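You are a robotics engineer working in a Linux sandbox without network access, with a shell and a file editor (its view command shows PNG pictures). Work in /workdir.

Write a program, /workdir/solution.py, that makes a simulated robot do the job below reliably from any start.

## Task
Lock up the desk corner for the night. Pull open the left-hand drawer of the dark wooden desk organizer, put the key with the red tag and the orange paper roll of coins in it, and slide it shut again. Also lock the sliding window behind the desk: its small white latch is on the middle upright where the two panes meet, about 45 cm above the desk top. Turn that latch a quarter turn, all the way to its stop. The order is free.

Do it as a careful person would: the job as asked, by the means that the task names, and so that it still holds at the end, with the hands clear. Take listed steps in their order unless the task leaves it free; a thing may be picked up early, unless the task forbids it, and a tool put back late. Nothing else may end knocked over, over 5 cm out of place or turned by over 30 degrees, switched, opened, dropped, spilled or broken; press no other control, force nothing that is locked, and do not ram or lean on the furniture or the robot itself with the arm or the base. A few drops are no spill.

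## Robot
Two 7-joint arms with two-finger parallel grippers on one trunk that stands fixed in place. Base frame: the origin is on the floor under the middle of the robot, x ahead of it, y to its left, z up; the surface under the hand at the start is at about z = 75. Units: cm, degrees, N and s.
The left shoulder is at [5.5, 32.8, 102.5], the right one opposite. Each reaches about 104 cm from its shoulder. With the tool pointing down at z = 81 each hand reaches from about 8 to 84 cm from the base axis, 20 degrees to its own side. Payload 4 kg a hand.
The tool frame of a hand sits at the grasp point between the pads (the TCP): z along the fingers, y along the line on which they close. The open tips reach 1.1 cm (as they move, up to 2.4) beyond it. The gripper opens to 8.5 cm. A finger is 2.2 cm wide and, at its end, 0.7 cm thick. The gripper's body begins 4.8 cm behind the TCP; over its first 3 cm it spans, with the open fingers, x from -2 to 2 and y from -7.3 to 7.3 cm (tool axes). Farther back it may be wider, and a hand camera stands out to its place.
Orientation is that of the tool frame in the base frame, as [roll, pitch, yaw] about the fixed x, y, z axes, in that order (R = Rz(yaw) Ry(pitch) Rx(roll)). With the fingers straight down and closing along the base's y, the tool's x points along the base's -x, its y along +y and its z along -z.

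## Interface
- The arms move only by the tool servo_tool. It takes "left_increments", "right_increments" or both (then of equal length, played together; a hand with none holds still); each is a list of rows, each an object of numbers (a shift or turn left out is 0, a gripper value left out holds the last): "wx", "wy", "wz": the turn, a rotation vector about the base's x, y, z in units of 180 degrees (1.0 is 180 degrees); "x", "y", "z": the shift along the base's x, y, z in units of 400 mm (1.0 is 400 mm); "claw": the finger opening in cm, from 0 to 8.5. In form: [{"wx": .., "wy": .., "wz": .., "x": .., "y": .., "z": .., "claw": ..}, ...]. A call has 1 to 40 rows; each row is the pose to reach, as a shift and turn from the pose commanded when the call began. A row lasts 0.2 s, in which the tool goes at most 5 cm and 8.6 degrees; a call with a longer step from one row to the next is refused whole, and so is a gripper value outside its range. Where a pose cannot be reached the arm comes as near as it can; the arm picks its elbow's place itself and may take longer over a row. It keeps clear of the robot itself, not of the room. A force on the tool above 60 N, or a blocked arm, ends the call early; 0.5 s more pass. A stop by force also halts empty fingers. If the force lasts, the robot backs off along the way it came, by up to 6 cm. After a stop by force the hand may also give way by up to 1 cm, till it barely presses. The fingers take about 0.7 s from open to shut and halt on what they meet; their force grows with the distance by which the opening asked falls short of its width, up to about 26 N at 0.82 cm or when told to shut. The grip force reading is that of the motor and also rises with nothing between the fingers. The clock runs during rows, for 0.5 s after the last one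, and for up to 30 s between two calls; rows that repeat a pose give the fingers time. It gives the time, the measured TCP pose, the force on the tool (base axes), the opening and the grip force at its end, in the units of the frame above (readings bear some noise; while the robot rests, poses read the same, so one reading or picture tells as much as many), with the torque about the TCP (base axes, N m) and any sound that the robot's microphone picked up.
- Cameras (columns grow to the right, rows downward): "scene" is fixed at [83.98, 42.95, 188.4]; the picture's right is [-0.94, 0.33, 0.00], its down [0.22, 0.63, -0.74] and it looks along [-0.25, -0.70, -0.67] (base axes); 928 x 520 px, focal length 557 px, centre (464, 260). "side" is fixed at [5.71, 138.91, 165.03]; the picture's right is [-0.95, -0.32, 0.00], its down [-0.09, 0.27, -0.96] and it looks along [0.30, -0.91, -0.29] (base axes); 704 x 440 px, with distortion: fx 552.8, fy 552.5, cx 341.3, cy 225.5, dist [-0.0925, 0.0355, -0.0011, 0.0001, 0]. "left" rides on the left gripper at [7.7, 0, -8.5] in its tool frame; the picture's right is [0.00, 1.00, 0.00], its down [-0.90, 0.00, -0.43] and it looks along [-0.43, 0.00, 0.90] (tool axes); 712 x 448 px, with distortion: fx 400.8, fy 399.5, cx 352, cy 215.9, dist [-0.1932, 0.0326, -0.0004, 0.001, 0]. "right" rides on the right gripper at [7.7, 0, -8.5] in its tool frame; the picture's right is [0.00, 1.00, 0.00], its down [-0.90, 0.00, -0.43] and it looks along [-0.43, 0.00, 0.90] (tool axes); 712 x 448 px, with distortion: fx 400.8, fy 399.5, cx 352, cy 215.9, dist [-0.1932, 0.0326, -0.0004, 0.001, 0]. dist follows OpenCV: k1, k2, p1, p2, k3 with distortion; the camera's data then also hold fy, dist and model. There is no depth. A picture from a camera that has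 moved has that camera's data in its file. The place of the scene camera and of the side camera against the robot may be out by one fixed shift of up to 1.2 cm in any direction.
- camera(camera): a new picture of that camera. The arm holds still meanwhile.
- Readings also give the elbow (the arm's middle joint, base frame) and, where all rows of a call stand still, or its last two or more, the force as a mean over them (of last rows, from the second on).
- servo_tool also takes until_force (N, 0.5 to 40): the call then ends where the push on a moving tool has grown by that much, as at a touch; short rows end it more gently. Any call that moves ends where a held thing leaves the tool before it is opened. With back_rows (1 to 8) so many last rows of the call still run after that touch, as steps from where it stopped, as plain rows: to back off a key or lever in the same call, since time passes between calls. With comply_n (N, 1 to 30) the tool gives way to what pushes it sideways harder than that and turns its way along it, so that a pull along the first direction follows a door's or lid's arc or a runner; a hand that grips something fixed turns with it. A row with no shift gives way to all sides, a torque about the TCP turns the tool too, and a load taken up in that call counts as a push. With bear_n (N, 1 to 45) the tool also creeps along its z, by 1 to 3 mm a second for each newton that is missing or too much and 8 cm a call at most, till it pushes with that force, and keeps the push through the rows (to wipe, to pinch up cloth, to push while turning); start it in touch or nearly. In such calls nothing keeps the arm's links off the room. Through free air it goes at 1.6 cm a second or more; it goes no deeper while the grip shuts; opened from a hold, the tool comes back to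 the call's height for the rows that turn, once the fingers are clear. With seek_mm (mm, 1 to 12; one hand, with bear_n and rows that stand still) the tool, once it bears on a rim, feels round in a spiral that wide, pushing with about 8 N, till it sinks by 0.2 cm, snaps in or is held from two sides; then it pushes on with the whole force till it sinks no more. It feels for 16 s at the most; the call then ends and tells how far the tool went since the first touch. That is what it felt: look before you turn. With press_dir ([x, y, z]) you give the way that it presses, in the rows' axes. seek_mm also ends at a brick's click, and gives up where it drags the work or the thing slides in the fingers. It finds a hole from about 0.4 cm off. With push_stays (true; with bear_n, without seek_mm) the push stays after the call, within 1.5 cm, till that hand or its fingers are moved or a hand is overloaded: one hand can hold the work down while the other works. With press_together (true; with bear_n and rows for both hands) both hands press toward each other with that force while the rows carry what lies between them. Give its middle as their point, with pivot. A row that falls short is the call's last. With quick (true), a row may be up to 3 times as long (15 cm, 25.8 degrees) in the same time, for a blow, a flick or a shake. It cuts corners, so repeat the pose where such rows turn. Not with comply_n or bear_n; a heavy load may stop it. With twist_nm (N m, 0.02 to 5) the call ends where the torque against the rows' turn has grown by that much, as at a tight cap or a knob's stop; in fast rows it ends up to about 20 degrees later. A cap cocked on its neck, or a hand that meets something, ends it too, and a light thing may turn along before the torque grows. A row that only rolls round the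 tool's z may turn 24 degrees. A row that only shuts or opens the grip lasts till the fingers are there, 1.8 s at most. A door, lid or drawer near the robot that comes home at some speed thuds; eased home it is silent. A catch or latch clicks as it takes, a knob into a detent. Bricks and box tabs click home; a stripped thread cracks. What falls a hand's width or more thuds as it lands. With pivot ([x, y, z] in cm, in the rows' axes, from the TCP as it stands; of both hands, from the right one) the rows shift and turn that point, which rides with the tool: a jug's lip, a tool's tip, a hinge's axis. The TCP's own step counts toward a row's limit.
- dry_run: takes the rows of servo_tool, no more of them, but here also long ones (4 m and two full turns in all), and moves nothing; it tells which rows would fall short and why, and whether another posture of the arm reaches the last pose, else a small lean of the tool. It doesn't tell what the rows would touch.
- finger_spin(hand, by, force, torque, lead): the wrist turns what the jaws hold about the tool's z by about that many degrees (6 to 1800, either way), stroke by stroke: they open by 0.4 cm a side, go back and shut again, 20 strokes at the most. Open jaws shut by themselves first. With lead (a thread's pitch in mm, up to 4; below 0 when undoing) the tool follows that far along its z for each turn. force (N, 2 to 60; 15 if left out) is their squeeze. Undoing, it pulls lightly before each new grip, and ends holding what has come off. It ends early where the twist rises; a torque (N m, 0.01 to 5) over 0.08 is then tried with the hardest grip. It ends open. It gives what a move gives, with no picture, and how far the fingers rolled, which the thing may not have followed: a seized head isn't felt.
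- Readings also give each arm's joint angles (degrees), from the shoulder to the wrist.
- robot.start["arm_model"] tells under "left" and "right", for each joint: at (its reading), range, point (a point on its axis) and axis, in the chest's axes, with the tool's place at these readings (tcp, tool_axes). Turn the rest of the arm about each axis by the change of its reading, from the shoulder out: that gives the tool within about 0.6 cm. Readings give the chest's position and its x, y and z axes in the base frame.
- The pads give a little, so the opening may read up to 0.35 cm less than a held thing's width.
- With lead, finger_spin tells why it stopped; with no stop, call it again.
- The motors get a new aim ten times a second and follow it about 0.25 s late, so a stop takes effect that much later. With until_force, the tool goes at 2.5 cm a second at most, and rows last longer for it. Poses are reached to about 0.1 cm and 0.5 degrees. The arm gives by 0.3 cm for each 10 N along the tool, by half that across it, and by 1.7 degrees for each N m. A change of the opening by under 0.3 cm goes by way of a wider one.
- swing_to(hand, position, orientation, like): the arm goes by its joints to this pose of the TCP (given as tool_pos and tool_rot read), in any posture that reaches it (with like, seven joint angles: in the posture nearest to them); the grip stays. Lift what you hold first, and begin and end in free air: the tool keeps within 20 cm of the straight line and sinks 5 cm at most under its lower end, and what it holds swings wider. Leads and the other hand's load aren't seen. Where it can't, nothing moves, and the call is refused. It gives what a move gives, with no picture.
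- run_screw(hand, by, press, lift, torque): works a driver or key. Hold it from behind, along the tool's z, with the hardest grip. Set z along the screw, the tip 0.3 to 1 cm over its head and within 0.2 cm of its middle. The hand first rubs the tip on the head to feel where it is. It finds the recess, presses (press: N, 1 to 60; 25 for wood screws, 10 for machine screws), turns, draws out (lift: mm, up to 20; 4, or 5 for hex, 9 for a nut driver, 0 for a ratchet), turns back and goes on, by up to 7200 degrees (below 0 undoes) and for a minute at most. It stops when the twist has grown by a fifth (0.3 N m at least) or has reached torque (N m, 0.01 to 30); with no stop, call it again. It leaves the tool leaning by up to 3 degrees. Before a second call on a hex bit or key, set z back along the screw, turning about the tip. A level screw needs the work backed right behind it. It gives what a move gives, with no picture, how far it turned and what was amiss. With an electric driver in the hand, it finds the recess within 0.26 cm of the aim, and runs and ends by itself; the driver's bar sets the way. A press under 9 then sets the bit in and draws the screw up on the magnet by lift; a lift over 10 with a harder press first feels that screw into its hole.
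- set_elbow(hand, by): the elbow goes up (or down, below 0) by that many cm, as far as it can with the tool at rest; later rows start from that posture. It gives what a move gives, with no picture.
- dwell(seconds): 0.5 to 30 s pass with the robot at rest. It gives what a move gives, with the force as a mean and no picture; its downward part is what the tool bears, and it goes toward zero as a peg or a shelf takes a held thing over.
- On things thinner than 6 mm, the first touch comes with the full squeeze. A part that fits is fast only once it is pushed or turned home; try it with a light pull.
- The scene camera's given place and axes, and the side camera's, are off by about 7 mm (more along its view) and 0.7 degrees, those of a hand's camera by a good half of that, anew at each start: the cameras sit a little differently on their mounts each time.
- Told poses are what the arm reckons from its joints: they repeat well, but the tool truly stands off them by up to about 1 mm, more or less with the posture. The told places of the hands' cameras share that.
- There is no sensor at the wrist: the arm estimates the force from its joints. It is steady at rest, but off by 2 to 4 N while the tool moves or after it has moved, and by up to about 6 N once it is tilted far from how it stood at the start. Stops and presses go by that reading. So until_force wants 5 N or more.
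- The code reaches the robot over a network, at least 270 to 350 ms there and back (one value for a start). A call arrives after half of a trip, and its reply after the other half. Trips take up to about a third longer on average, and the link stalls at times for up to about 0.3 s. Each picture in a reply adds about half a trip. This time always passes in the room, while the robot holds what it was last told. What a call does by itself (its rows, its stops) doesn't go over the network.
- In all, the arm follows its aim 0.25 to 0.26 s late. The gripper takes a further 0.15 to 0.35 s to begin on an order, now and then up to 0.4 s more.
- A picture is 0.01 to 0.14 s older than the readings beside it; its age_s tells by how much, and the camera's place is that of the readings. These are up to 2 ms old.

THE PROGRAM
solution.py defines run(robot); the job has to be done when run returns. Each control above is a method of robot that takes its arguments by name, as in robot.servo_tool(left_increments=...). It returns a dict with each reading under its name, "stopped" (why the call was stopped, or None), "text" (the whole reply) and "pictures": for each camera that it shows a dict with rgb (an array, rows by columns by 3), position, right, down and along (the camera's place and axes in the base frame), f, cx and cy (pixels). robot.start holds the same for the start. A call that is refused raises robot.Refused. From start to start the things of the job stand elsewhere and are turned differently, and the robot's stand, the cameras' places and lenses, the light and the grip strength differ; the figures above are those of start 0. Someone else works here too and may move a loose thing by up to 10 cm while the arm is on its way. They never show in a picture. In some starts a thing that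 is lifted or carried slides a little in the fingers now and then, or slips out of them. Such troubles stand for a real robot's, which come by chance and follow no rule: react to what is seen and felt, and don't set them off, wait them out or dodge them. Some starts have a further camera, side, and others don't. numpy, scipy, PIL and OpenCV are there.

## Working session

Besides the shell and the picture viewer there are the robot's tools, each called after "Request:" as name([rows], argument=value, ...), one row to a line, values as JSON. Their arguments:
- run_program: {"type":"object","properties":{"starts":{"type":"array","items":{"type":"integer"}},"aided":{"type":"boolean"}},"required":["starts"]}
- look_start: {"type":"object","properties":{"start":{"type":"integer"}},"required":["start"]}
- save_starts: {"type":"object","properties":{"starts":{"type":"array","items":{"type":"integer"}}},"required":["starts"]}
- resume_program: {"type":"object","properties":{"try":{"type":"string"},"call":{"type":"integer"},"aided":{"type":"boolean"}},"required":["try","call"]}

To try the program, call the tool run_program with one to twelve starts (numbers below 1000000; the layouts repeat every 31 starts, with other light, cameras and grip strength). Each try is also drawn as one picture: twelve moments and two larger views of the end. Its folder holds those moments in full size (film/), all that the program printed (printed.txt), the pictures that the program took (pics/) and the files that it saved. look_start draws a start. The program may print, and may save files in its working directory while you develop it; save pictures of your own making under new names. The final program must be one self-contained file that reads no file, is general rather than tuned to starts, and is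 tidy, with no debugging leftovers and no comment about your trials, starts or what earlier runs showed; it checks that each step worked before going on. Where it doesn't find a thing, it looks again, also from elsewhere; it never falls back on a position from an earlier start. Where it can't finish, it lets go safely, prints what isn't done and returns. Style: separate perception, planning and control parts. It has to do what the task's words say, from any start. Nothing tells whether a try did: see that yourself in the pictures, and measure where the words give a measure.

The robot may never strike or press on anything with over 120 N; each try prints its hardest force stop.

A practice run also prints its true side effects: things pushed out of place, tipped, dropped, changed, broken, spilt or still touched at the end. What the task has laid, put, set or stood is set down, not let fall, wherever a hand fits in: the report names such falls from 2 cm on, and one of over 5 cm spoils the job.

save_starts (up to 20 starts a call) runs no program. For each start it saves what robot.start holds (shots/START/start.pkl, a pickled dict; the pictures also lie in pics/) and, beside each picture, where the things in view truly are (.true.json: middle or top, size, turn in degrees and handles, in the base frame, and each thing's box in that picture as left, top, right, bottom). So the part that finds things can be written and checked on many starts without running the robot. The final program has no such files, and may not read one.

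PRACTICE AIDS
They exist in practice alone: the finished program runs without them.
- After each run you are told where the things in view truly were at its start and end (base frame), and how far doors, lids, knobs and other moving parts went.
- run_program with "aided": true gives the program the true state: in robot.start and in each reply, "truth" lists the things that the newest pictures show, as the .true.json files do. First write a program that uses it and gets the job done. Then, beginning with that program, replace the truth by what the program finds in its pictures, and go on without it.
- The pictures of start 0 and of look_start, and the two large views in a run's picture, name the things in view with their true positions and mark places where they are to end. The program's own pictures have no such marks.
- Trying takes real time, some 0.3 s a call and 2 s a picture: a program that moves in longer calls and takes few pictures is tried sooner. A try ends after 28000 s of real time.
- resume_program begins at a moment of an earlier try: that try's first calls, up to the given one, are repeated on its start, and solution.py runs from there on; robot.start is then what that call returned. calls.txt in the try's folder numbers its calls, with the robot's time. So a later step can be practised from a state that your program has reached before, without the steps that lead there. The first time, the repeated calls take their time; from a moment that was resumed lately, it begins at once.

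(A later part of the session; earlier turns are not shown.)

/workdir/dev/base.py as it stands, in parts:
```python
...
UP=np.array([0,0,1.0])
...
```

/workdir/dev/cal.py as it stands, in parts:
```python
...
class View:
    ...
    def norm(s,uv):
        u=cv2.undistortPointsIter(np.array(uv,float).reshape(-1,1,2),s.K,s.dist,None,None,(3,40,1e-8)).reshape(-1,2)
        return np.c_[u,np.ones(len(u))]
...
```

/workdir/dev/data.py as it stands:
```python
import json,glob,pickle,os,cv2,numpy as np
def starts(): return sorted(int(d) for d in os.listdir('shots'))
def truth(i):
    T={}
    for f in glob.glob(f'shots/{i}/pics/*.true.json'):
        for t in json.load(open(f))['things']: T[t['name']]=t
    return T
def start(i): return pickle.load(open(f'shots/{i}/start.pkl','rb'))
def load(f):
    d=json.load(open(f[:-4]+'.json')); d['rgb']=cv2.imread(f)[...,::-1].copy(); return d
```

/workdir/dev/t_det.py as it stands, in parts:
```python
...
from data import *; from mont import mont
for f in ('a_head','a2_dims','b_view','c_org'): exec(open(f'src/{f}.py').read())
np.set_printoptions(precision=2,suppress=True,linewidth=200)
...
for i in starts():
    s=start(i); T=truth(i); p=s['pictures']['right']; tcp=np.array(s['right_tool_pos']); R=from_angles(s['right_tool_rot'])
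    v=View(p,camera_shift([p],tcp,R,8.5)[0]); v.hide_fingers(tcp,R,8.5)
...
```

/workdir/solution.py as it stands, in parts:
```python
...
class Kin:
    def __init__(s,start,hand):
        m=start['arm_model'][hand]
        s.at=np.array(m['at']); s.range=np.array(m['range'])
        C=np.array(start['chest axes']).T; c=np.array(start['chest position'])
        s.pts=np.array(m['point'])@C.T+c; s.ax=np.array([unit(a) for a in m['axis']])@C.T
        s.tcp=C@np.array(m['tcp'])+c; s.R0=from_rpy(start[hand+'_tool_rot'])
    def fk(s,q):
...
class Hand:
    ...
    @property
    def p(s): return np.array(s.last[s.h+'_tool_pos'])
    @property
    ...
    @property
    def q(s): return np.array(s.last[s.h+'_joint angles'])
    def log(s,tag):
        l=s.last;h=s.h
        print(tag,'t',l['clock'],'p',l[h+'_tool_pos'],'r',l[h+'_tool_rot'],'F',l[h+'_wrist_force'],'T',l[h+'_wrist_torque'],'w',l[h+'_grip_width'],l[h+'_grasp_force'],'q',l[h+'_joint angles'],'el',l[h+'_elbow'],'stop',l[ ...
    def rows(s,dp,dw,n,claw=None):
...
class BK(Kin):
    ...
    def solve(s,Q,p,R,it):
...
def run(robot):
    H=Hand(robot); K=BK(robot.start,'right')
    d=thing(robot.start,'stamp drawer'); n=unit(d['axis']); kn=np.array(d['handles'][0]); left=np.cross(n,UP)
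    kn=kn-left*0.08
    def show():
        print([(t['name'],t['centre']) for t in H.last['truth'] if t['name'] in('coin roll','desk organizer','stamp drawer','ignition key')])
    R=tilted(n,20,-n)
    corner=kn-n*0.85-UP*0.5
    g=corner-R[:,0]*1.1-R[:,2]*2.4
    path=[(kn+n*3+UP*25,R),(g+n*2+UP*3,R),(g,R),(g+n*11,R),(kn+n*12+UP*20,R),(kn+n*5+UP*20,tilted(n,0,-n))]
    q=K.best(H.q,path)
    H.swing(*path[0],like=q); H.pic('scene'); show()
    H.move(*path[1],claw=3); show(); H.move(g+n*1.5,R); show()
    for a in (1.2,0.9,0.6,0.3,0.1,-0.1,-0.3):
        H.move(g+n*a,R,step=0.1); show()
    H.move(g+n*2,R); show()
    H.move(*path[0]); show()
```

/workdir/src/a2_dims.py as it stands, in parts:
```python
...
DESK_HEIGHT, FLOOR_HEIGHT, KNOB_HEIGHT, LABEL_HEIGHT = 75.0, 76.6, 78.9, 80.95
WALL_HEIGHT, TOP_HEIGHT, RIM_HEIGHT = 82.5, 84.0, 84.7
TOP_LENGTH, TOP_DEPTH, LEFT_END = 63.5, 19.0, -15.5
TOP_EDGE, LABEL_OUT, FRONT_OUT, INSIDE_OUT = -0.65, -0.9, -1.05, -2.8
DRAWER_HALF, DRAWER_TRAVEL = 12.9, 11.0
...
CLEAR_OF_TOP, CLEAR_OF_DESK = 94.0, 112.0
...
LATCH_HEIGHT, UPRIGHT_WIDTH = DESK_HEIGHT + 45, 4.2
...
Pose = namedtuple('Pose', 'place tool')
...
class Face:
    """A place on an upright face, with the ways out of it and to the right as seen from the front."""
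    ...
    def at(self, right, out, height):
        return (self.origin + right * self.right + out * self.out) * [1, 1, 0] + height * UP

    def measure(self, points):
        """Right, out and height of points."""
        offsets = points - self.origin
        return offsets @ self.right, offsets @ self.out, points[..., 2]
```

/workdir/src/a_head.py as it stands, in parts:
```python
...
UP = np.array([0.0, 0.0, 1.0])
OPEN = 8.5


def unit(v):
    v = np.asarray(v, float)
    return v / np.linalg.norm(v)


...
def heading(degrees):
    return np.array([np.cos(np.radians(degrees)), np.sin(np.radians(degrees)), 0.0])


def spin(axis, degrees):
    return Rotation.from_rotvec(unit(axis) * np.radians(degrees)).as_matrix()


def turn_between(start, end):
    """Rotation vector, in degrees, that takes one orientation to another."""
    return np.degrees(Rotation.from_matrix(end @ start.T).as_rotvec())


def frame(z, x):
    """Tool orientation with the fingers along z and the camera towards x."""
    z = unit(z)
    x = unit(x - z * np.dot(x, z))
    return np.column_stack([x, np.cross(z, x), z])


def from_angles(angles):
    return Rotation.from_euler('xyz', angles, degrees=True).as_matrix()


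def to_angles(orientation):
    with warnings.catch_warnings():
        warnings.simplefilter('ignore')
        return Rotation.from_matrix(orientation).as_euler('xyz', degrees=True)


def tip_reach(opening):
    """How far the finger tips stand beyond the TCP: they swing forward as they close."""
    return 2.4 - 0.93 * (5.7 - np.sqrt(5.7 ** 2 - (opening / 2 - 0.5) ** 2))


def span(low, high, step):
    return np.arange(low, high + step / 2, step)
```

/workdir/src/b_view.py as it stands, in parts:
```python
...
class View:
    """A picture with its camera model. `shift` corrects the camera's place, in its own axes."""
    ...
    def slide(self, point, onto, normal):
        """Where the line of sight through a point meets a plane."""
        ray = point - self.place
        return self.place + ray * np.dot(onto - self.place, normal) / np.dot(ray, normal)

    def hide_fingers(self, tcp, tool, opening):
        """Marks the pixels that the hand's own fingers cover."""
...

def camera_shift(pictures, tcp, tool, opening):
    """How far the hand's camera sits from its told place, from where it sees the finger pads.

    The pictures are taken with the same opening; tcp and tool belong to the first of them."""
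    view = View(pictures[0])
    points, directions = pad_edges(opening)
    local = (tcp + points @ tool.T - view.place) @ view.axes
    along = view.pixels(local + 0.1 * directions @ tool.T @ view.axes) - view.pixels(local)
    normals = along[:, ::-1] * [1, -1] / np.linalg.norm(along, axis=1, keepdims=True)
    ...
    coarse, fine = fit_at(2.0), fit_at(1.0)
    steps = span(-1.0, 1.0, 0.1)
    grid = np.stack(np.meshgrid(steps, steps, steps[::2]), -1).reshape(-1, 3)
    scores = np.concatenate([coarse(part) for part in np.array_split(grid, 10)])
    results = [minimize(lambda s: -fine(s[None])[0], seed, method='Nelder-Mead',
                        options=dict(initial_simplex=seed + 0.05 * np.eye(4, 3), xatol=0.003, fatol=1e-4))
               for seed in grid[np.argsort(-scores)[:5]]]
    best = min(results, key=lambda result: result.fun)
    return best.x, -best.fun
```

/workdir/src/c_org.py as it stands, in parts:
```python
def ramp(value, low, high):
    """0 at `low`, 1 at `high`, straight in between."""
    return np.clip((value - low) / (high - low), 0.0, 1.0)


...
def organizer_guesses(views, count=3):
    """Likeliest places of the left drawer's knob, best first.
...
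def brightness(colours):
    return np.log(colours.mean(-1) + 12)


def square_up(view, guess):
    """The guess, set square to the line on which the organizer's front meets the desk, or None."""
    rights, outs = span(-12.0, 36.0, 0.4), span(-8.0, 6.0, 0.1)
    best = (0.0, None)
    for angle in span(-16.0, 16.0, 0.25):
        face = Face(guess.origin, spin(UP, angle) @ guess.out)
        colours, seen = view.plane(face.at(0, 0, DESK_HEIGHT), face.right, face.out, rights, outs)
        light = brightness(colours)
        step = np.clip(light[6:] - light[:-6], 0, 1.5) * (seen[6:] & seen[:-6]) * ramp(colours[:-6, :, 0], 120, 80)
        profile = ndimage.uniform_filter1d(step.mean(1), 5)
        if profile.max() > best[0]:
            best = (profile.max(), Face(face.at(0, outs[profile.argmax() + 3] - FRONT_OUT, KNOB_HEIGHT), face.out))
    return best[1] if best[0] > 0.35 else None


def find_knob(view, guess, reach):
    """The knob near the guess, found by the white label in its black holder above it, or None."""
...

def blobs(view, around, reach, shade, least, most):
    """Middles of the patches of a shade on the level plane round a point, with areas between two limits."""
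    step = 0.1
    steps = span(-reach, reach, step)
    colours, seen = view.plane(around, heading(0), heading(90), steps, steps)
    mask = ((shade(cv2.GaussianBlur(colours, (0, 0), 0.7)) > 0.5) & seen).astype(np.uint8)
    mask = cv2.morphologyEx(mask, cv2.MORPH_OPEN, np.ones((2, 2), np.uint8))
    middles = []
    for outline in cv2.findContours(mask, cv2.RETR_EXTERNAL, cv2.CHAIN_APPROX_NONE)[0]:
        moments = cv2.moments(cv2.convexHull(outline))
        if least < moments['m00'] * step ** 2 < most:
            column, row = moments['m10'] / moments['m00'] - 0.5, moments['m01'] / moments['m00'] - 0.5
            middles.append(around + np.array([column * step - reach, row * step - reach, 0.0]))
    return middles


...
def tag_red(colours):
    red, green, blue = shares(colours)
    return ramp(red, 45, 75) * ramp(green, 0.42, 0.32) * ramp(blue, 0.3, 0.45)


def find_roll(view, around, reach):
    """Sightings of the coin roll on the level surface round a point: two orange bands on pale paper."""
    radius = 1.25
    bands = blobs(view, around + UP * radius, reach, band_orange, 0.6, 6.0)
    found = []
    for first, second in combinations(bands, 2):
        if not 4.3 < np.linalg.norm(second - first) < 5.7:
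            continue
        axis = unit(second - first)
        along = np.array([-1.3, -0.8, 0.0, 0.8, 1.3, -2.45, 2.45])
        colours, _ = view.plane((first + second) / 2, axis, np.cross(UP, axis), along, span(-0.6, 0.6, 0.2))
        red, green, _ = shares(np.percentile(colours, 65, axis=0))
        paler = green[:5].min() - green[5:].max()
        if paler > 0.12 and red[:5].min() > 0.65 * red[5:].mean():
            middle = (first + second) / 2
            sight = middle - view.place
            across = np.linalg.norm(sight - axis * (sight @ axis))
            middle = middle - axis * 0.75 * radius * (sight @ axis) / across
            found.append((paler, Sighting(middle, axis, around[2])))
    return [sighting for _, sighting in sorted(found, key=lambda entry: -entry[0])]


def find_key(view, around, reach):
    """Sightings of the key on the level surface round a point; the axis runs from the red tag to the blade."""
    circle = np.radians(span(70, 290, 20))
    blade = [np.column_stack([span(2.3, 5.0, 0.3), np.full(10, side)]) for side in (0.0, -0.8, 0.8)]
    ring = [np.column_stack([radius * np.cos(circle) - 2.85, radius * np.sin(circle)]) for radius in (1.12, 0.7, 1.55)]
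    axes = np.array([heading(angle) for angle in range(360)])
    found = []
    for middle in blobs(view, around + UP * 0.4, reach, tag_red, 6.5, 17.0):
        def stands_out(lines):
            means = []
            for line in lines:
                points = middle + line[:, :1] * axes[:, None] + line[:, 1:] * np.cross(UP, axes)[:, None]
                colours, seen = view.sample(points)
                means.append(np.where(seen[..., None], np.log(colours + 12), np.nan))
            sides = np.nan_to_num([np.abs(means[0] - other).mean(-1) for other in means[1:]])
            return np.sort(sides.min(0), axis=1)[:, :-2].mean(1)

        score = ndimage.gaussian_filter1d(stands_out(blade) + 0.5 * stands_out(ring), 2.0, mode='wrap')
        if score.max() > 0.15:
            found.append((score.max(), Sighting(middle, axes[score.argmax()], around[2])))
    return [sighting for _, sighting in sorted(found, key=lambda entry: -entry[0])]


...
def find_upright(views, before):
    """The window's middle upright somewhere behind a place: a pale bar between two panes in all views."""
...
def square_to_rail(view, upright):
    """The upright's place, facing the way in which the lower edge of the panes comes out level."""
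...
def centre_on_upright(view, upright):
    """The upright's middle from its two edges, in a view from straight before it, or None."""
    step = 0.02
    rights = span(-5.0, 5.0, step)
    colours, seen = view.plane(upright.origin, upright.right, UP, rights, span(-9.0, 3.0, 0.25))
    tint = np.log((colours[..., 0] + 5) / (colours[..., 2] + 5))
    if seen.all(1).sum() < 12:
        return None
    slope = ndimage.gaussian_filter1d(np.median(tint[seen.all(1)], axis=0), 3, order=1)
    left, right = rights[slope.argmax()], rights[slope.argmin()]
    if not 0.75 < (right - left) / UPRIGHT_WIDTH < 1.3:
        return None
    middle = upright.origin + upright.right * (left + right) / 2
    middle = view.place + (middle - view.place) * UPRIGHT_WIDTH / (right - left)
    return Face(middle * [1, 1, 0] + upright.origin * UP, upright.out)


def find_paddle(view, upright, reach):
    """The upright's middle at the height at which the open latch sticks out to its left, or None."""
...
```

```bash
cd /workdir && python3 - <<'E'
s=open('/workdir/src/c_org.py').read()
s=s.replace('''        light = brightness(colours)
        step = np.clip(light[6:] - light[:-6], 0, 1.5) * (seen[6:] & seen[:-6]) * ramp(colours[:-6, :, 0], 120, 80)
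''','''        pale = ramp(colours[..., 1], 45, 95)
        step = np.maximum(pale[6:] - pale[:-6], 0) * (seen[6:] & seen[:-6])
''').replace("best[0] > 0.35 else None","best[0] > 0.3 else None")
s=s.replace('''    middle = upright.origin + upright.right * (left + right) / 2
    middle = view.place + (middle - view.place) * UPRIGHT_WIDTH / (right - left)
    return Face(middle * [1, 1, 0] + upright.origin * UP, upright.out)
''','''    return Face(upright.origin + upright.right * (left + right) / 2, upright.out)
''')
s=s.replace('''def blobs(view, around, reach, shade, least, most):
    """Middles of the patches of a shade on the level plane round a point, with areas between two limits."""
''','''def patches(view, around, reach, shade, gap, least, most):
    """Middles of the patches of a shade on the level plane round a point, with areas between two limits.

    Gaps in a patch are bridged up to the given width."""
''').replace('''    mask = cv2.morphologyEx(mask, cv2.MORPH_OPEN, np.ones((2, 2), np.uint8))
''','''    mask = cv2.morphologyEx(mask, cv2.MORPH_OPEN, cv2.getStructuringElement(cv2.MORPH_CROSS, (3, 3)))
    size = 2 * round(gap / step / 2) + 1
    mask = cv2.morphologyEx(mask, cv2.MORPH_CLOSE, cv2.getStructuringElement(cv2.MORPH_ELLIPSE, (size, size)))
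''').replace("moments['m10'] / moments['m00'] - 0.5, moments['m01'] / moments['m00'] - 0.5","moments['m10'] / moments['m00'], moments['m01'] / moments['m00']")
s=s.replace("blobs(view, around + UP * radius, reach, band_orange, 0.6, 6.0)","patches(view, around + UP * radius, reach, band_orange, 0.2, 0.6, 6.0)")
s=s.replace("blobs(view, around + UP * 0.4, reach, tag_red, 6.5, 17.0)","patches(view, around + UP * 0.4, reach, tag_red, 2.0, 5.5, 17.0)")
s=s.replace("ramp(red, 45, 75) * ramp(green, 0.42, 0.32) * ramp(blue, 0.3, 0.45)","ramp(red, 55, 85) * ramp(green, 0.46, 0.36) * ramp(blue, 0.3, 0.45)")
open('/workdir/src/c_org.py','w').write(s)
E
python3 dev/t_det.py | cut -c1-150
```

```text
  0 roll 0.05 0.43 -0.4 | key -0.76 0.51 -0.0    [0.06]
  1 roll -0.07 -0.11 0.6    [0.04]
  2 roll 0.24 -0.24 -0.5    [0.05]
  3 roll 0.53 -0.06 -1.3 | key -0.21 0.13 -0.0 | key -1.60 25.78 15.0    [0.05]
  4 roll -0.03 -0.08 0.1 | key -0.62 -0.00 1.0    [0.05]
  5 roll 0.02 0.41 -0.3 | key -0.93 -0.58 1.0    [0.05]
  6 roll 0.42 -0.03 -0.4 | key -0.32 -0.26 1.0 | key -2.06 25.70 16.0    [0.05]
  7 roll 0.12 0.20 0.5 | key -0.63 0.08 -0.0    [0.05]
  8 roll 0.62 0.14 -1.1 | key 0.70 -0.02 -0.0    [0.05]
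  9 roll -0.17 -0.33 -1.2 | key -0.95 0.12 -0.0    [0.05]
 10 roll -0.14 -0.36 0.8 | key -1.18 0.24 -0.0    [0.05]
 11 roll -0.33 -0.39 -0.8 | key -0.67 0.38 -0.0    [0.05]
 12 roll 0.14 -0.27 -1.6 | key -1.12 -0.01 -0.0    [0.05]
 13 roll 0.42 0.02 -0.2 | key -0.35 -0.11 1.0    [0.05]
 14 roll 0.24 -0.19 -0.8 | key -0.31 -0.42 1.0    [0.05]
 15 roll -0.17 0.40 -0.8 | key -1.09 -0.02 -0.0    [0.05]
 16 roll 0.12 0.29 0.2 | key -0.33 -0.40 1.0    [0.05]
 17 roll -0.01 -0.19 0.4 | key -0.95 -0.04 -0.0    [0.05]
 18 roll -0.24 -0.07 -0.1 | key -0.56 0.19 1.0    [0.05]
 19 roll 0.26 0.02 0.5 | key -0.72 -0.43 -0.0    [0.05]
 31 roll 0.83 -0.05 -0.4    [0.05]
 32 roll -0.09 0.55 0.5    [0.05]
 33 roll 0.06 0.11 0.1    [0.05]
 34 roll 0.12 -0.16 0.1 | key -0.65 -0.20 1.0 | key -2.04 25.74 16.0    [0.05]
 35 roll 0.26 0.36 -0.7 | key -1.31 0.18 -0.0    [0.05]
 36 roll 0.08 -0.08 -0.6 | key -1.13 0.23 -0.0    [0.05]
 37 | key -1.06 0.20 -0.0    [0.05]
 38 roll -0.17 -0.19 0.6    [0.05]
 39 roll 0.32 0.05 -2.9 | key -0.29 0.11 -0.0    [0.05]
 40 roll -0.06 -0.33 -1.7 | key -1.05 0.10 1.0    [0.05]
 41 roll -0.13 0.03 0.7 | key -0.53 -0.08 -0.0    [0.05]
 42 roll -0.00 -0.03 -1.5 | key -1.01 0.23 -1.0    [0.05]
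 43 roll -0.32 -0.10 -1.8 | key -0.02 0.03 -0.0    [0.05]
 44 roll 0.45 -0.34 -0.1 | key -0.37 -0.45 -0.0    [0.05]
 45 roll 0.14 0.41 -0.9 | key -1.05 0.32 -0.0    [0.06]
 46 roll -0.45 0.24 -1.1 | key -0.62 -0.59 1.0    [0.05]
 47 roll -0.10 0.02 -0.5 | key 0.01 -0.04 1.0    [0.06]
 48 roll 0.03 0.17 0.2 | key -0.37 -0.20 -0.0    [0.06]
 49 roll -0.23 -0.14 -0.5 | key -0.66 0.23 -0.0    [0.06]
 50 roll 0.20 -0.40 -0.9 | key -1.34 0.03 -0.0    [0.06]
 62 roll 0.27 -0.31 -2.1    [0.06]
 63 roll 0.05 0.01 -0.5 | key -0.53 0.00 -0.0    [0.06]
 64 roll 0.17 -0.08 -0.9    [0.05]
 65 roll 0.32 0.11 -1.3 | key -0.55 0.25 -0.0 | key -1.83 25.99 113.0    [0.06]
 66 roll 0.03 0.38 -1.3 | key -1.20 0.08 -0.0    [0.07]
 67 roll -0.17 -0.22 -0.4 | key -0.71 0.12 1.0    [0.06]
 68 roll 0.22 0.15 -1.1 | key -0.53 0.08 -0.0 | key -1.82 25.79 16.0    [0.06]
 69 roll 0.16 0.28 1.2    [0.05]
 70 roll -0.12 0.41 -1.5    [0.05]
 71 roll -0.21 -0.68 -1.7    [0.06]
 72 roll 0.00 0.10 0.1 | key -0.49 -0.23 -0.0    [0.05]
 73 roll -0.78 0.23 -0.6 | key 0.36 -0.44 1.0    [0.06]
 74 roll -0.22 -0.21 -1.1 | key -0.81 0.04 -0.0    [0.05]
 75 roll 0.24 -0.01 -0.8 | key -0.70 0.04 -0.0    [0.05]
 76 roll -0.06 0.22 0.2 | key -0.83 -0.05 -0.0    [0.05]
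 77 roll -0.06 0.46 -0.7 | key -0.83 0.19 -2.0    [0.05]
 78 roll 0.33 0.13 -0.9 | key -1.78 0.14 -0.0    [0.05]
 79 roll -0.13 -0.37 -0.7 | key -1.31 0.36 -0.0    [0.05]
 80 roll -0.50 0.09 0.3    [0.05]
 81 roll -0.13 -0.12 0.4 | key -0.47 0.11 -0.0    [0.06]
2 2 [ 13.37   7.6  117.26] (array([ 1.5 , -1.55, 78.9 ]), np.float64(0.0)) None
2 7 [ 10.67   9.06 111.36] (array([ 1.5 , -0.55, 78.9 ]), np.float64(0.0)) (array([ 0.19, -0.22, 78.9 ]), np.float64(0.0))
3 5 [  0.58  14.18 100.26] (array([ 1.51, -0.15, 78.9 ]), np.float64(0.5)) (array([ 0.02,  0.1 , 78.9 ]), np.float64(0.5))
3 8 [ 0.45  9.2  94.14] (array([ 1.51, -0.25, 78.9 ]), np.float64(0.5)) (array([ 0.07,  0.03, 78.9 ]), np.float64(0.5))
3 10 [ 0.37  4.28 94.09] None (array([-0.02,  0.01, 78.9 ]), np.float64(5.0))
3 15 [  0.57   0.15 120.11] (array([ 1.49,  0.45, 78.9 ]), np.float64(-0.25)) None
(20, 32) (array([ -0.27,  -1.42, 120.  ]), np.float64(-1.61))
(20, 22) (array([ -0.27,  -1.42, 120.  ]), np.float64(-1.61))
(20, 30) (array([ -0.27,  -1.42, 120.  ]), np.float64(-1.61))
20 [  0.48  43.26 134.92] (array([  0.4,  -0.7, 120. ]), np.float64(1.39)) (array([ -0.23,  -0.7 , 120.  ]), np.float64(0.0)) (array([  0.  ,  -1.45, 
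22 [  0.38  23.25 130.01] (array([  0.4,  -0.7, 120. ]), np.float64(0.39)) (array([ -0.11,  -0.7 , 120.  ]), np.float64(0.0)) (array([  0.  ,  -1.45, 
24 [  0.54  16.29 129.97] (array([  0.4,  -0.7, 120. ]), np.float64(0.39)) (array([ -0.04,  -0.7 , 120.  ]), np.float64(0.0)) (array([  0.  ,  -1.45, 
27 [  8.05  16.22 121.68] (array([  0.4,  -0.7, 120. ]), np.float64(0.89)) (array([  0.21,  -0.7 , 120.  ]), np.float64(0.0)) (array([  0.  ,  -1.45, 
30 [  8.07  23.29 121.66] (array([  0.4,  -0.7, 120. ]), np.float64(0.39)) (array([  0.07,  -0.7 , 120.  ]), np.float64(0.0)) (array([  0.  ,  -1.45, 
32 [  7.92  43.27 126.68] (array([  0.4,  -0.7, 120. ]), np.float64(0.39)) (array([ -0.13,  -0.7 , 120.  ]), np.float64(0.0)) (array([  0.  ,  -1.45, 
```

```bash
cd /workdir && cat > src/d_plan.py <<'E'

# ======================================================================================
# Planning
# ======================================================================================

Item = namedtuple('Item', 'name find width length slot gap')
ROLL = Item('the roll of coins', find_roll, width=2.4, length=7.1, slot=4.5, gap=0.3)
KEY = Item('the key', find_key, width=2.8, length=9.8, slot=-4.5, gap=0.12)

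KNOB_OPENING = 3.0


class Kinematics:
    """One arm's joints. Every method works on many postures at once."""

    def __init__(self, start, hand):
        model = start['arm_model'][hand]
        chest, origin = np.array(start['chest axes']).T, np.array(start['chest position'])
        self.rest, self.limits = np.array(model['at']), np.array(model['range'])
        self.points = np.array(model['point']) @ chest.T + origin
        self.axes = np.array([unit(axis) for axis in model['axis']]) @ chest.T
        self.tcp = chest @ np.array(model['tcp']) + origin
        self.tool = from_angles(start[f'{hand}_tool_rot'])
        self.shoulder = self.points[1]

    def forward(self, postures):
        """TCPs, tool orientations, and the joints' places and axes."""
        turned, moved = np.tile(np.eye(3), (len(postures), 1, 1)), np.zeros((len(postures), 3))
        joints, axes = [], []
        for point, axis, angles in zip(self.points, self.axes, np.radians(postures - self.rest).T):
            joints.append(turned @ point + moved)
            axes.append(turned @ axis)
            turned = turned @ Rotation.from_rotvec(angles[:, None] * axis).as_matrix()
            moved = joints[-1] - turned @ point
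        return turned @ self.tcp + moved, turned @ self.tool, np.stack(joints, 1), np.stack(axes, 1)

    def approach(self, postures, pose, steps):
        """The postures after some steps towards a pose, and whether they have got there."""
        for step in range(steps + 1):
            tcp, tool, joints, axes = self.forward(postures)
            turn = Rotation.from_matrix(pose.tool @ tool.transpose(0, 2, 1)).as_rotvec()
            error = np.hstack([pose.place - tcp, 30 * turn])
            if step == steps:
                return postures, np.linalg.norm(error, axis=1) < 0.2
            effect = np.concatenate([np.cross(axes, tcp[:, None] - joints), 30 * axes], 2)
            weights = np.linalg.solve(effect.transpose(0, 2, 1) @ effect + np.eye(6), error[..., None])
            change = np.degrees(effect @ weights)[..., 0]
            postures = postures + change * np.minimum(1, 25 / (np.abs(change).max(1, keepdims=True) + 1e-9))

    def slack(self, postures):
        """Degrees to the nearest joint limit."""
        return np.minimum(postures - self.limits[:, 0], self.limits[:, 1] - postures).min(1)

    def postures_at(self, pose):
        seeds = np.random.default_rng(0).uniform(*self.limits.T, (400, 7))
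        postures, there = self.approach(seeds, pose, 40)
        postures = (postures + 180) % 360 - 180
        return postures[there & (self.slack(postures) > 2)]


def headroom(front, points, radii):
    """How far balls round these points stay above the heights that are known to be free."""
    right, out, height = front.measure(points)
    right, out = right + radii, out - radii
    free = np.select([out < -TOP_DEPTH - 32, (right > LEFT_END + TOP_LENGTH + 16) & (out < 14),
                      out < -TOP_DEPTH - 2, out < 14],
                     [CLEAR_OF_DESK + 60, CLEAR_OF_DESK + 15, CLEAR_OF_DESK, CLEAR_OF_TOP], DESK_HEIGHT + 5)
    return (height - radii - free).min(1)


def follow(kinematics, front, postures, route):
    """For each posture, the least joint slack and the least headroom of the elbow along a route."""
    slack, room = kinematics.slack(postures), np.full(len(postures), np.inf)
    for start, end in zip(route, route[1:]):
        shift, turn = end.place - start.place, turn_between(start.tool, end.tool)
        count = int(max(np.linalg.norm(shift) / 4, np.linalg.norm(turn) / 10)) + 1
        for share in np.arange(1, count + 1) / count:
            pose = Pose(start.place + shift * share, rotation(turn * share) @ start.tool)
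            postures, there = kinematics.approach(postures, pose, 3)
            slack = np.minimum(slack, np.where(there, kinematics.slack(postures), -90))
            joints = kinematics.forward(postures)[2]
            forearm = np.stack([joints[:, 3], (joints[:, 3] + joints[:, 5]) / 2], 1)
            room = np.minimum(room, headroom(front, forearm, np.array([7.0, 6.0])))
    return slack, room


def swing_room(kinematics, front, start, postures):
    """For each posture, how well a swing to it keeps above the desk and near the straight line."""
    first, last = kinematics.forward(start[None])[0], kinematics.forward(postures)[0]
    room = np.full(len(postures), np.inf)
    for share in span(0.05, 0.95, 0.05):
        tcp, tool, joints, _ = kinematics.forward(start + (postures - start) * share)
        parts = np.stack([tcp, tcp - 11 * tool[:, :, 2], joints[:, 5], joints[:, 3]], 1)
        astray = np.linalg.norm(tcp - first - (last - first) * share, axis=1)
        sunk = np.minimum(first[:, 2], last[:, 2]) - tcp[:, 2]
        room = np.minimum.reduce([room, headroom(front, parts, np.array([4.0, 9.0, 6.0, 7.0])),
                                  22 - astray, 7 - sunk])
    return room


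def route_in_reach(kinematics, front, posture, pose, routes):
    """The first of the routes that the arm can follow from where it is, or None."""
    for route in routes:
        slack, room = follow(kinematics, front, posture[None], [pose] + route)
        if slack[0] > 8 and room[0] > 0:
            return route
    return None


def swings_for(kinematics, front, posture, station, routes):
    """Ways to swing to the station and follow one of the routes, best first: (route, pose, posture)."""
    options = []
    for rank, route in enumerate(routes):
        pose = Pose(station, route[0].tool)
        postures = kinematics.postures_at(pose)
        if len(postures):
            slack, room = follow(kinematics, front, postures, [pose] + route)
            score = (3 * np.minimum(slack, 20) + 3 * np.minimum(room, 15) - 10 * rank
                     + 6 * np.minimum(swing_room(kinematics, front, posture, postures), 2)
                     - 0.08 * np.abs(postures - posture).sum(1))
            options += [(score[i], route, pose, postures[i])
                        for i in np.argsort(-score)[:3] if slack[i] > 0 and room[i] > -3]
    return [option[1:] for option in sorted(options, key=lambda option: -option[0])]


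def station_for(front, shoulder):
    """A place high before the organizer, as near its left drawer as a hand that points down can get."""
    right, out, _ = front.measure(shoulder)
    sideways = np.sqrt(max(44 ** 2 - (out - 8) ** 2, 0))
    return front.at(np.clip(4.0, right - sideways, right + sideways), 8, CLEAR_OF_DESK + 2)


def leaning(front, tilt):
    """Fingers down and this far towards the organizer, the camera on the side away from it."""
    return frame(spin(front.right, tilt) @ -UP, front.out)


def viewpoint(target, tool, distance):
    """The pose from which the hand's camera has the target in the middle of its picture."""
    return Pose(target - tool @ (CAMERA_PLACE + distance * CAMERA_SIGHT), tool)


def knob_pose(front, tilt, out, up=0.0):
    """The fingers beside the knob's line, with the corners of the pads this far out."""
    tool = leaning(front, tilt)
    return Pose(front.at(0, out, KNOB_HEIGHT - 0.5 + up) - tool @ [-1.1, 0, 2.4], tool)


def drawer_route(front, tilt, travels):
    """Down to the knob, along with it, and up again."""
    start, end = travels
    return [knob_pose(front, tilt, start + 2, 7), knob_pose(front, tilt, start + FRONT_OUT),
            knob_pose(front, tilt, end + FRONT_OUT), knob_pose(front, tilt, end + 1, 7)]


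def surface_height(front, travel, points):
    """The height of the desk, the organizer or its open drawer under points."""
    right, out, _ = front.measure(points)
    along = right - LEFT_END
    on_top = (along > 0) & (along < TOP_LENGTH) & (out < TOP_EDGE) & (out > TOP_EDGE - TOP_DEPTH)
    on_rim = on_top & ((along < 1.4) | (along > TOP_LENGTH - 1.4))
    inside = (np.abs(right) < DRAWER_HALF) & (out >= TOP_EDGE) & (out < travel + INSIDE_OUT)
    on_wall = (np.abs(right) < DRAWER_HALF + 1.4) & (out >= TOP_EDGE) & (out < travel + FRONT_OUT)
    behind = (out < TOP_EDGE - TOP_DEPTH - 1) & (along > 0)
    return np.select([on_rim, on_top, inside, on_wall, behind],
                     [RIM_HEIGHT, TOP_HEIGHT, FLOOR_HEIGHT, WALL_HEIGHT, CLEAR_OF_DESK], DESK_HEIGHT)


def hand_outline(opening):
    """The corners of the hand that come nearest to things below it, in the tool's frame."""
    half, tip = opening / 2, tip_reach(opening)
    corners = [(1.1, half, tip), (1.1, half + 0.75, tip), (0.9, half + 1.3, tip - 1.2),
               (1.6, half + 2.2, tip - 4.1), (1.6, half + 3.05, tip - 4.8), (2.0, 6.9, -7.0)]
    corners += [(-x, y, z) for x, y, z in corners] + [(10.0, 2.1, -8.0), (-6.5, 3.0, -8.0), (8.0, 4.6, -14.0)]
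    return np.vstack([corners, np.array(corners) * [1, -1, 1]])


def holding_pose(item, spot, tool):
    """The hand round an item whose underside is at this spot."""
    return Pose(spot + UP * (item.gap + tip_reach(item.width)), tool)


def stow_routes(item, sighting, front, travel, lift):
    """Ways to take an item and lay it in the drawer, best first.

    A route is: above the item, at it, lifted, behind the drawer's mouth, over it, and down into it.
    The roll goes in lengthwise. The key is longer than the mouth is deep: it goes in crosswise and
    is turned inside, with its blade under the top."""
    mouth = (TOP_EDGE + travel + INSIDE_OUT) / 2
    spot = sighting.middle * [1, 1, 0] + UP * sighting.ground
    carry = TOP_HEIGHT + lift
    options = []
    for side in (1, -1):
        tool = frame(-UP, side * sighting.axis)
        grasp = holding_pose(item, spot, tool)
        corners = grasp.place + hand_outline(item.width + 1.6) @ tool.T
        if (surface_height(front, travel, corners) > corners[:, 2]).any():
            continue
        for way in (1, -1):
            entry = frame(-UP, side * way * (front.right if item is KEY else front.out))
            last = frame(-UP, -side * front.out) if item is KEY else entry
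            route = [Pose(grasp.place + UP * (max(sighting.ground, TOP_HEIGHT) - sighting.ground + 5), tool), grasp,
                     holding_pose(item, spot * [1, 1, 0] + UP * carry, tool),
                     holding_pose(item, front.at(item.slot, -4.5, carry), entry)]
            if item is KEY:
                route += [holding_pose(item, front.at(item.slot, mouth + 0.3, carry), entry),
                          holding_pose(item, front.at(item.slot, mouth + 0.3, FLOOR_HEIGHT + 3.4), entry),
                          holding_pose(item, front.at(item.slot, mouth - 0.7, FLOOR_HEIGHT + 3.0), last),
                          holding_pose(item, front.at(item.slot, mouth - 0.7, FLOOR_HEIGHT), last)]
            else:
                route += [holding_pose(item, front.at(item.slot, mouth, carry), entry),
                          holding_pose(item, front.at(item.slot, mouth, FLOOR_HEIGHT), entry)]
            cost = np.linalg.norm(turn_between(tool, entry)) - 30 * (tool[:, 0] + last[:, 0]) @ front.out
            options.append((cost, route))
    return [route for _, route in sorted(options, key=lambda option: option[0])]


def latch_pose(latch, out, angle=0.0):
    """The fingers round the paddle, their tips this far before the upright, turned with it by an angle."""
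    tool = spin(latch.out, angle) @ frame(-latch.out, latch.right)
    return Pose(latch.origin + latch.out * (out + tip_reach(1.0)) - 0.5 * tool[:, 0], tool)

E
python3 - <<'E'
s=open('/workdir/src/a_head.py').read()
s=s.replace('''def spin(axis, degrees):
    return Rotation.from_rotvec(unit(axis) * np.radians(degrees)).as_matrix()
''','''def rotation(turn):
    """The matrix of a rotation vector in degrees."""
    return Rotation.from_rotvec(np.radians(turn)).as_matrix()


def spin(axis, degrees):
    return rotation(unit(axis) * degrees)
''').replace("OPEN = 8.5\n","OPEN = 8.5\nCAMERA_PLACE, CAMERA_SIGHT = np.array([7.7, 0.0, -8.5]), np.array([-0.43, 0.0, 0.9])\n")
open('/workdir/src/a_head.py','w').write(s)
E
cat > src/e_ctl.py <<'E'

# ======================================================================================
# Control
# ======================================================================================

class Trouble(Exception):
    """A step did not work."""


class Arm:
    """One arm, with its readings and its camera."""

    def __init__(self, robot, hand):
        self.robot, self.hand, self.reply = robot, hand, robot.start
        self.kinematics = Kinematics(robot.start, hand)
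        self.home = (self.pose, self.posture)
        self.held = None
        self.samples = [robot.start['pictures'][hand]]
        self.shift = self.calibration()

    def read(self, name):
        return np.array(self.reply[f'{self.hand}_{name}'], float)

    @property
    def pose(self):
        return Pose(self.read('tool_pos'), from_angles(self.read('tool_rot')))

    @property
    def posture(self):
        return self.read('joint angles')

    @property
    def opening(self):
        return float(self.read('grip_width'))

    def calibration(self):
        return camera_shift(self.samples, *self.home[0], float(self.robot.start[f'{self.hand}_grip_width']))

    def look(self, calibrate=False):
        """A new view. With `calibrate`, its open fingers also serve to place the camera more exactly."""
        picture = self.robot.camera(camera=self.hand)['pictures'][self.hand]
        if calibrate and self.opening > OPEN - 0.1:
            self.samples.append(picture)
            self.shift = self.calibration()
        view = View(picture, self.shift)
        view.hide_fingers(*self.pose, self.opening)
        return view

    def play(self, shift=(0, 0, 0), turn=(0, 0, 0), step=3.5, turn_step=7.0, claw=None, **options):
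        """An even move from where the hand is. Tells whether something stopped it."""
        count = int(np.ceil(max(np.linalg.norm(shift) / step, np.linalg.norm(turn) / turn_step, 1)))
        count = min(count, 40)
        goal = np.concatenate([np.divide(shift, 40), np.divide(turn, 180)])
        rows = [dict(zip(('x', 'y', 'z', 'wx', 'wy', 'wz'), (goal * (row + 1) / count).tolist()))
                for row in range(count)]
        if claw is not None:
            rows[0]['claw'] = float(claw)
        try:
            self.reply = self.robot.servo_tool(**{f'{self.hand}_increments': rows}, **options)
        except self.robot.Refused as refusal:
            raise Trouble(f'a move was refused: {refusal}') from None
        if self.held and self.opening < 0.5 * self.held.width:
            name, self.held = self.held.name, None
            raise Trouble(f'{name} slipped out of the fingers')
        return bool(self.reply['stopped'])

    def off(self, pose):
        return pose.place - self.pose.place, turn_between(self.pose.tool, pose.tool)

    def go(self, pose, claw=None, step=3.5, within=0.4):
        """A move through free air."""
        for _ in range(3):
            if self.play(*self.off(pose), step=step, claw=claw):
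                raise Trouble(f'the arm was stopped: {self.reply["stopped"]}')
            distance, angle = map(np.linalg.norm, self.off(pose))
            if distance < within and angle < 1.5:
                return
        if distance > 2 * within or angle > 3:
            raise Trouble('a pose is out of reach')

    def feel(self, pose, force=7.0, step=0.4, expect=0.0):
        """A slow move that ends at a touch. Tells how far short of the pose it ended, or None without a touch.

        The force reading drifts, so a touch counts only within `expect` of the pose or if it comes twice."""
        short = np.inf
        for _ in range(5):
            if not self.play(*self.off(pose), step=step, turn_step=4.0, until_force=force):
                return None
            before, short = short, np.linalg.norm(self.off(pose)[0])
            if short < expect or before - short < 0.25:
                break
        return short

    def grip(self, opening, **options):
        self.play(claw=opening, **options)

    def swing(self, pose, posture):
        """Tells whether the arm could swing to the pose."""
        try:
            self.reply = self.robot.swing_to(hand=self.hand, position=pose.place.tolist(),
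                                             orientation=to_angles(pose.tool).tolist(), like=posture.tolist())
        except self.robot.Refused:
            return False
        if self.reply['stopped']:
            raise Trouble(f'the arm was stopped: {self.reply["stopped"]}')
        return True

    def withdraw(self, front):
        """Straight up from the organizer, then towards the station as far as the arm gets."""
        place, tool = self.pose
        if place[2] < CLEAR_OF_TOP + 3:
            self.go(Pose(place * [1, 1, 0] + UP * (CLEAR_OF_TOP + 3), tool), within=2.0)
        if place[2] < CLEAR_OF_DESK:
            self.play(station_for(front, self.kinematics.shoulder) - self.pose.place)

    def prepare(self, front, routes, station=None):
        """Picks one of the routes, and first swings to another posture if none can be followed from this one."""
        route = route_in_reach(self.kinematics, front, self.posture, self.pose, routes)
        if route is not None:
            return route
        self.withdraw(front)
        station = station_for(front, self.kinematics.shoulder) if station is None else station
        for route, pose, posture in swings_for(self.kinematics, front, self.posture, station, routes)[:6]:
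            if self.swing(pose, posture):
                return route
        raise Trouble('the arm has no way to get there')


class Organizer:
    """The work at the desk organizer."""

    def __init__(self, robot):
        self.robot = robot
        self.arm = self.front = None
        self.travel = 0.0

    def start_views(self):
        start, views = self.robot.start, []
        for name, picture in start['pictures'].items():
            views.append(View(picture))
            if name in ('left', 'right'):
                views[-1].hide_fingers(np.array(start[f'{name}_tool_pos']), from_angles(start[f'{name}_tool_rot']),
                                       start[f'{name}_grip_width'])
        return views

    def locate(self, crew):
        """Finds the left drawer: roughly in all cameras, then from above, then from close before it."""
        views = self.start_views()
        for attempt in range(4):
            guesses = organizer_guesses(views)
            guess = guesses[max(attempt - 1, 0) % len(guesses)]
            self.arm = arm = crew.nearest(guess, guess.origin)
            above = Pose(station_for(guess, arm.kinematics.shoulder), leaning(guess, 10))
            before = viewpoint(guess.at(2, 0, KNOB_HEIGHT), leaning(guess, 15), 27)
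            routes = [[above, before] + drawer_route(guess, tilt, (0, DRAWER_TRAVEL)) for tilt in TILTS]
            try:
                arm.prepare(guess, routes)
            except Trouble:
                continue
            arm.go(above, claw=OPEN, within=2.0)
            views.append(arm.look(calibrate=True))
            front = square_up(views[-1], guess)
            if front is None:
                continue
            arm.go(viewpoint(front.at(2, 0, KNOB_HEIGHT), leaning(front, 15), 27), within=1.0)
            views.append(arm.look(calibrate=True))
            self.front = find_knob(views[-1], square_up(views[-1], front) or front, 8.0)
            if self.front is not None:
                return
            arm.withdraw(guess)
        raise Trouble('the organizer was not found')

    def see_knob(self, tilt, travel):
        """The knob as seen from just above it, with the drawer about this far out."""
        for up, reach in ((7.0, 2.0), (10.0, 4.0)):
            self.arm.go(knob_pose(self.front, tilt, travel + 2, up), claw=OPEN, within=1.0)
            knob = find_knob(self.arm.look(), Face(self.front.at(0, travel, KNOB_HEIGHT), self.front.out), reach)
            if knob is not None:
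                return knob
        raise Trouble('the knob is not to be seen')

    def choose_tilt(self, travels):
        routes = [drawer_route(self.front, tilt, travels) for tilt in TILTS]
        route = self.arm.prepare(self.front, routes)
        return next(tilt for tilt, other in zip(TILTS, routes) if other is route)

    def reach_front(self, tilt):
        """Brings the fingers down on both sides of the knob, just before the drawer's front."""
        self.arm.go(knob_pose(self.front, tilt, self.travel + 1.0, 3.0), claw=KNOB_OPENING, step=2.0)
        if self.arm.feel(knob_pose(self.front, tilt, self.travel + 0.3), force=10) is not None:
            raise Trouble('something is in the way of the knob')

    def leave_front(self, tilt):
        self.arm.grip(KNOB_OPENING)
        self.arm.go(knob_pose(self.front, tilt, self.travel + 0.8, 3.0), step=1.0, within=1.0)

    def open(self):
        arm = self.arm
        tilt = self.choose_tilt((self.travel, DRAWER_TRAVEL))
        if self.travel < 0.5:
            self.front, self.travel = self.see_knob(tilt, 0.0), 0.0
        front = self.front
        self.reach_front(tilt)
        if self.travel == 0.0:
            if arm.feel(knob_pose(front, tilt, FRONT_OUT - 1.0), force=6, step=0.15, expect=1.6) is None:
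                raise Trouble("the drawer's front was not felt")
            arm.play(front.out * 0.25)
        else:
            arm.go(knob_pose(front, tilt, self.travel + FRONT_OUT + 0.2), step=0.5)
        arm.grip(0.0, comply_n=6)
        if 0.7 < arm.opening < 1.7:
            start = arm.pose.place
            arm.play(front.out * (DRAWER_TRAVEL - 0.15 - self.travel), step=0.5, until_force=22)
            self.travel += (arm.pose.place - start) @ front.out
        self.leave_front(tilt)
        self.travel = front.measure(self.see_knob(tilt, self.travel).origin)[1]
        if self.travel < DRAWER_TRAVEL - 0.7:
            raise Trouble('the drawer did not come out')

    def shut(self):
        arm, front = self.arm, self.front
        tilt = self.choose_tilt((self.travel, 0.0))
        arm.go(knob_pose(front, tilt, self.travel + 2, 7.0))
        self.reach_front(tilt)
        short = None
        if self.travel > 1.5:
            short = arm.feel(knob_pose(front, tilt, FRONT_OUT + 1.2), force=16, step=0.5)
        if short is None:
            arm.feel(knob_pose(front, tilt, FRONT_OUT - 0.6), force=9, step=0.1, expect=0.62)
        self.travel = max((arm.pose.place - knob_pose(front, tilt, FRONT_OUT).place) @ front.out, 0.0)
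        self.leave_front(tilt)
        self.travel = front.measure(self.see_knob(tilt, self.travel).origin)[1]
        if self.travel > 0.25:
            raise Trouble('the drawer did not go home')

    def sight(self, item, view):
        """The item on the organizer, in its drawer or on the desk about it, or None."""
        front = self.front
        for ground in (TOP_HEIGHT, FLOOR_HEIGHT, DESK_HEIGHT):
            for sighting in item.find(view, front.at(8, -2, ground), 38):
                rim = view.slide(sighting.middle, UP * max(sighting.middle[2], WALL_HEIGHT + 0.5), UP)
                under = surface_height(front, self.travel, rim)
                if abs(under - ground) < 0.8 or (ground, under) == (FLOOR_HEIGHT, WALL_HEIGHT):
                    return sighting
        return None

    def search(self, item):
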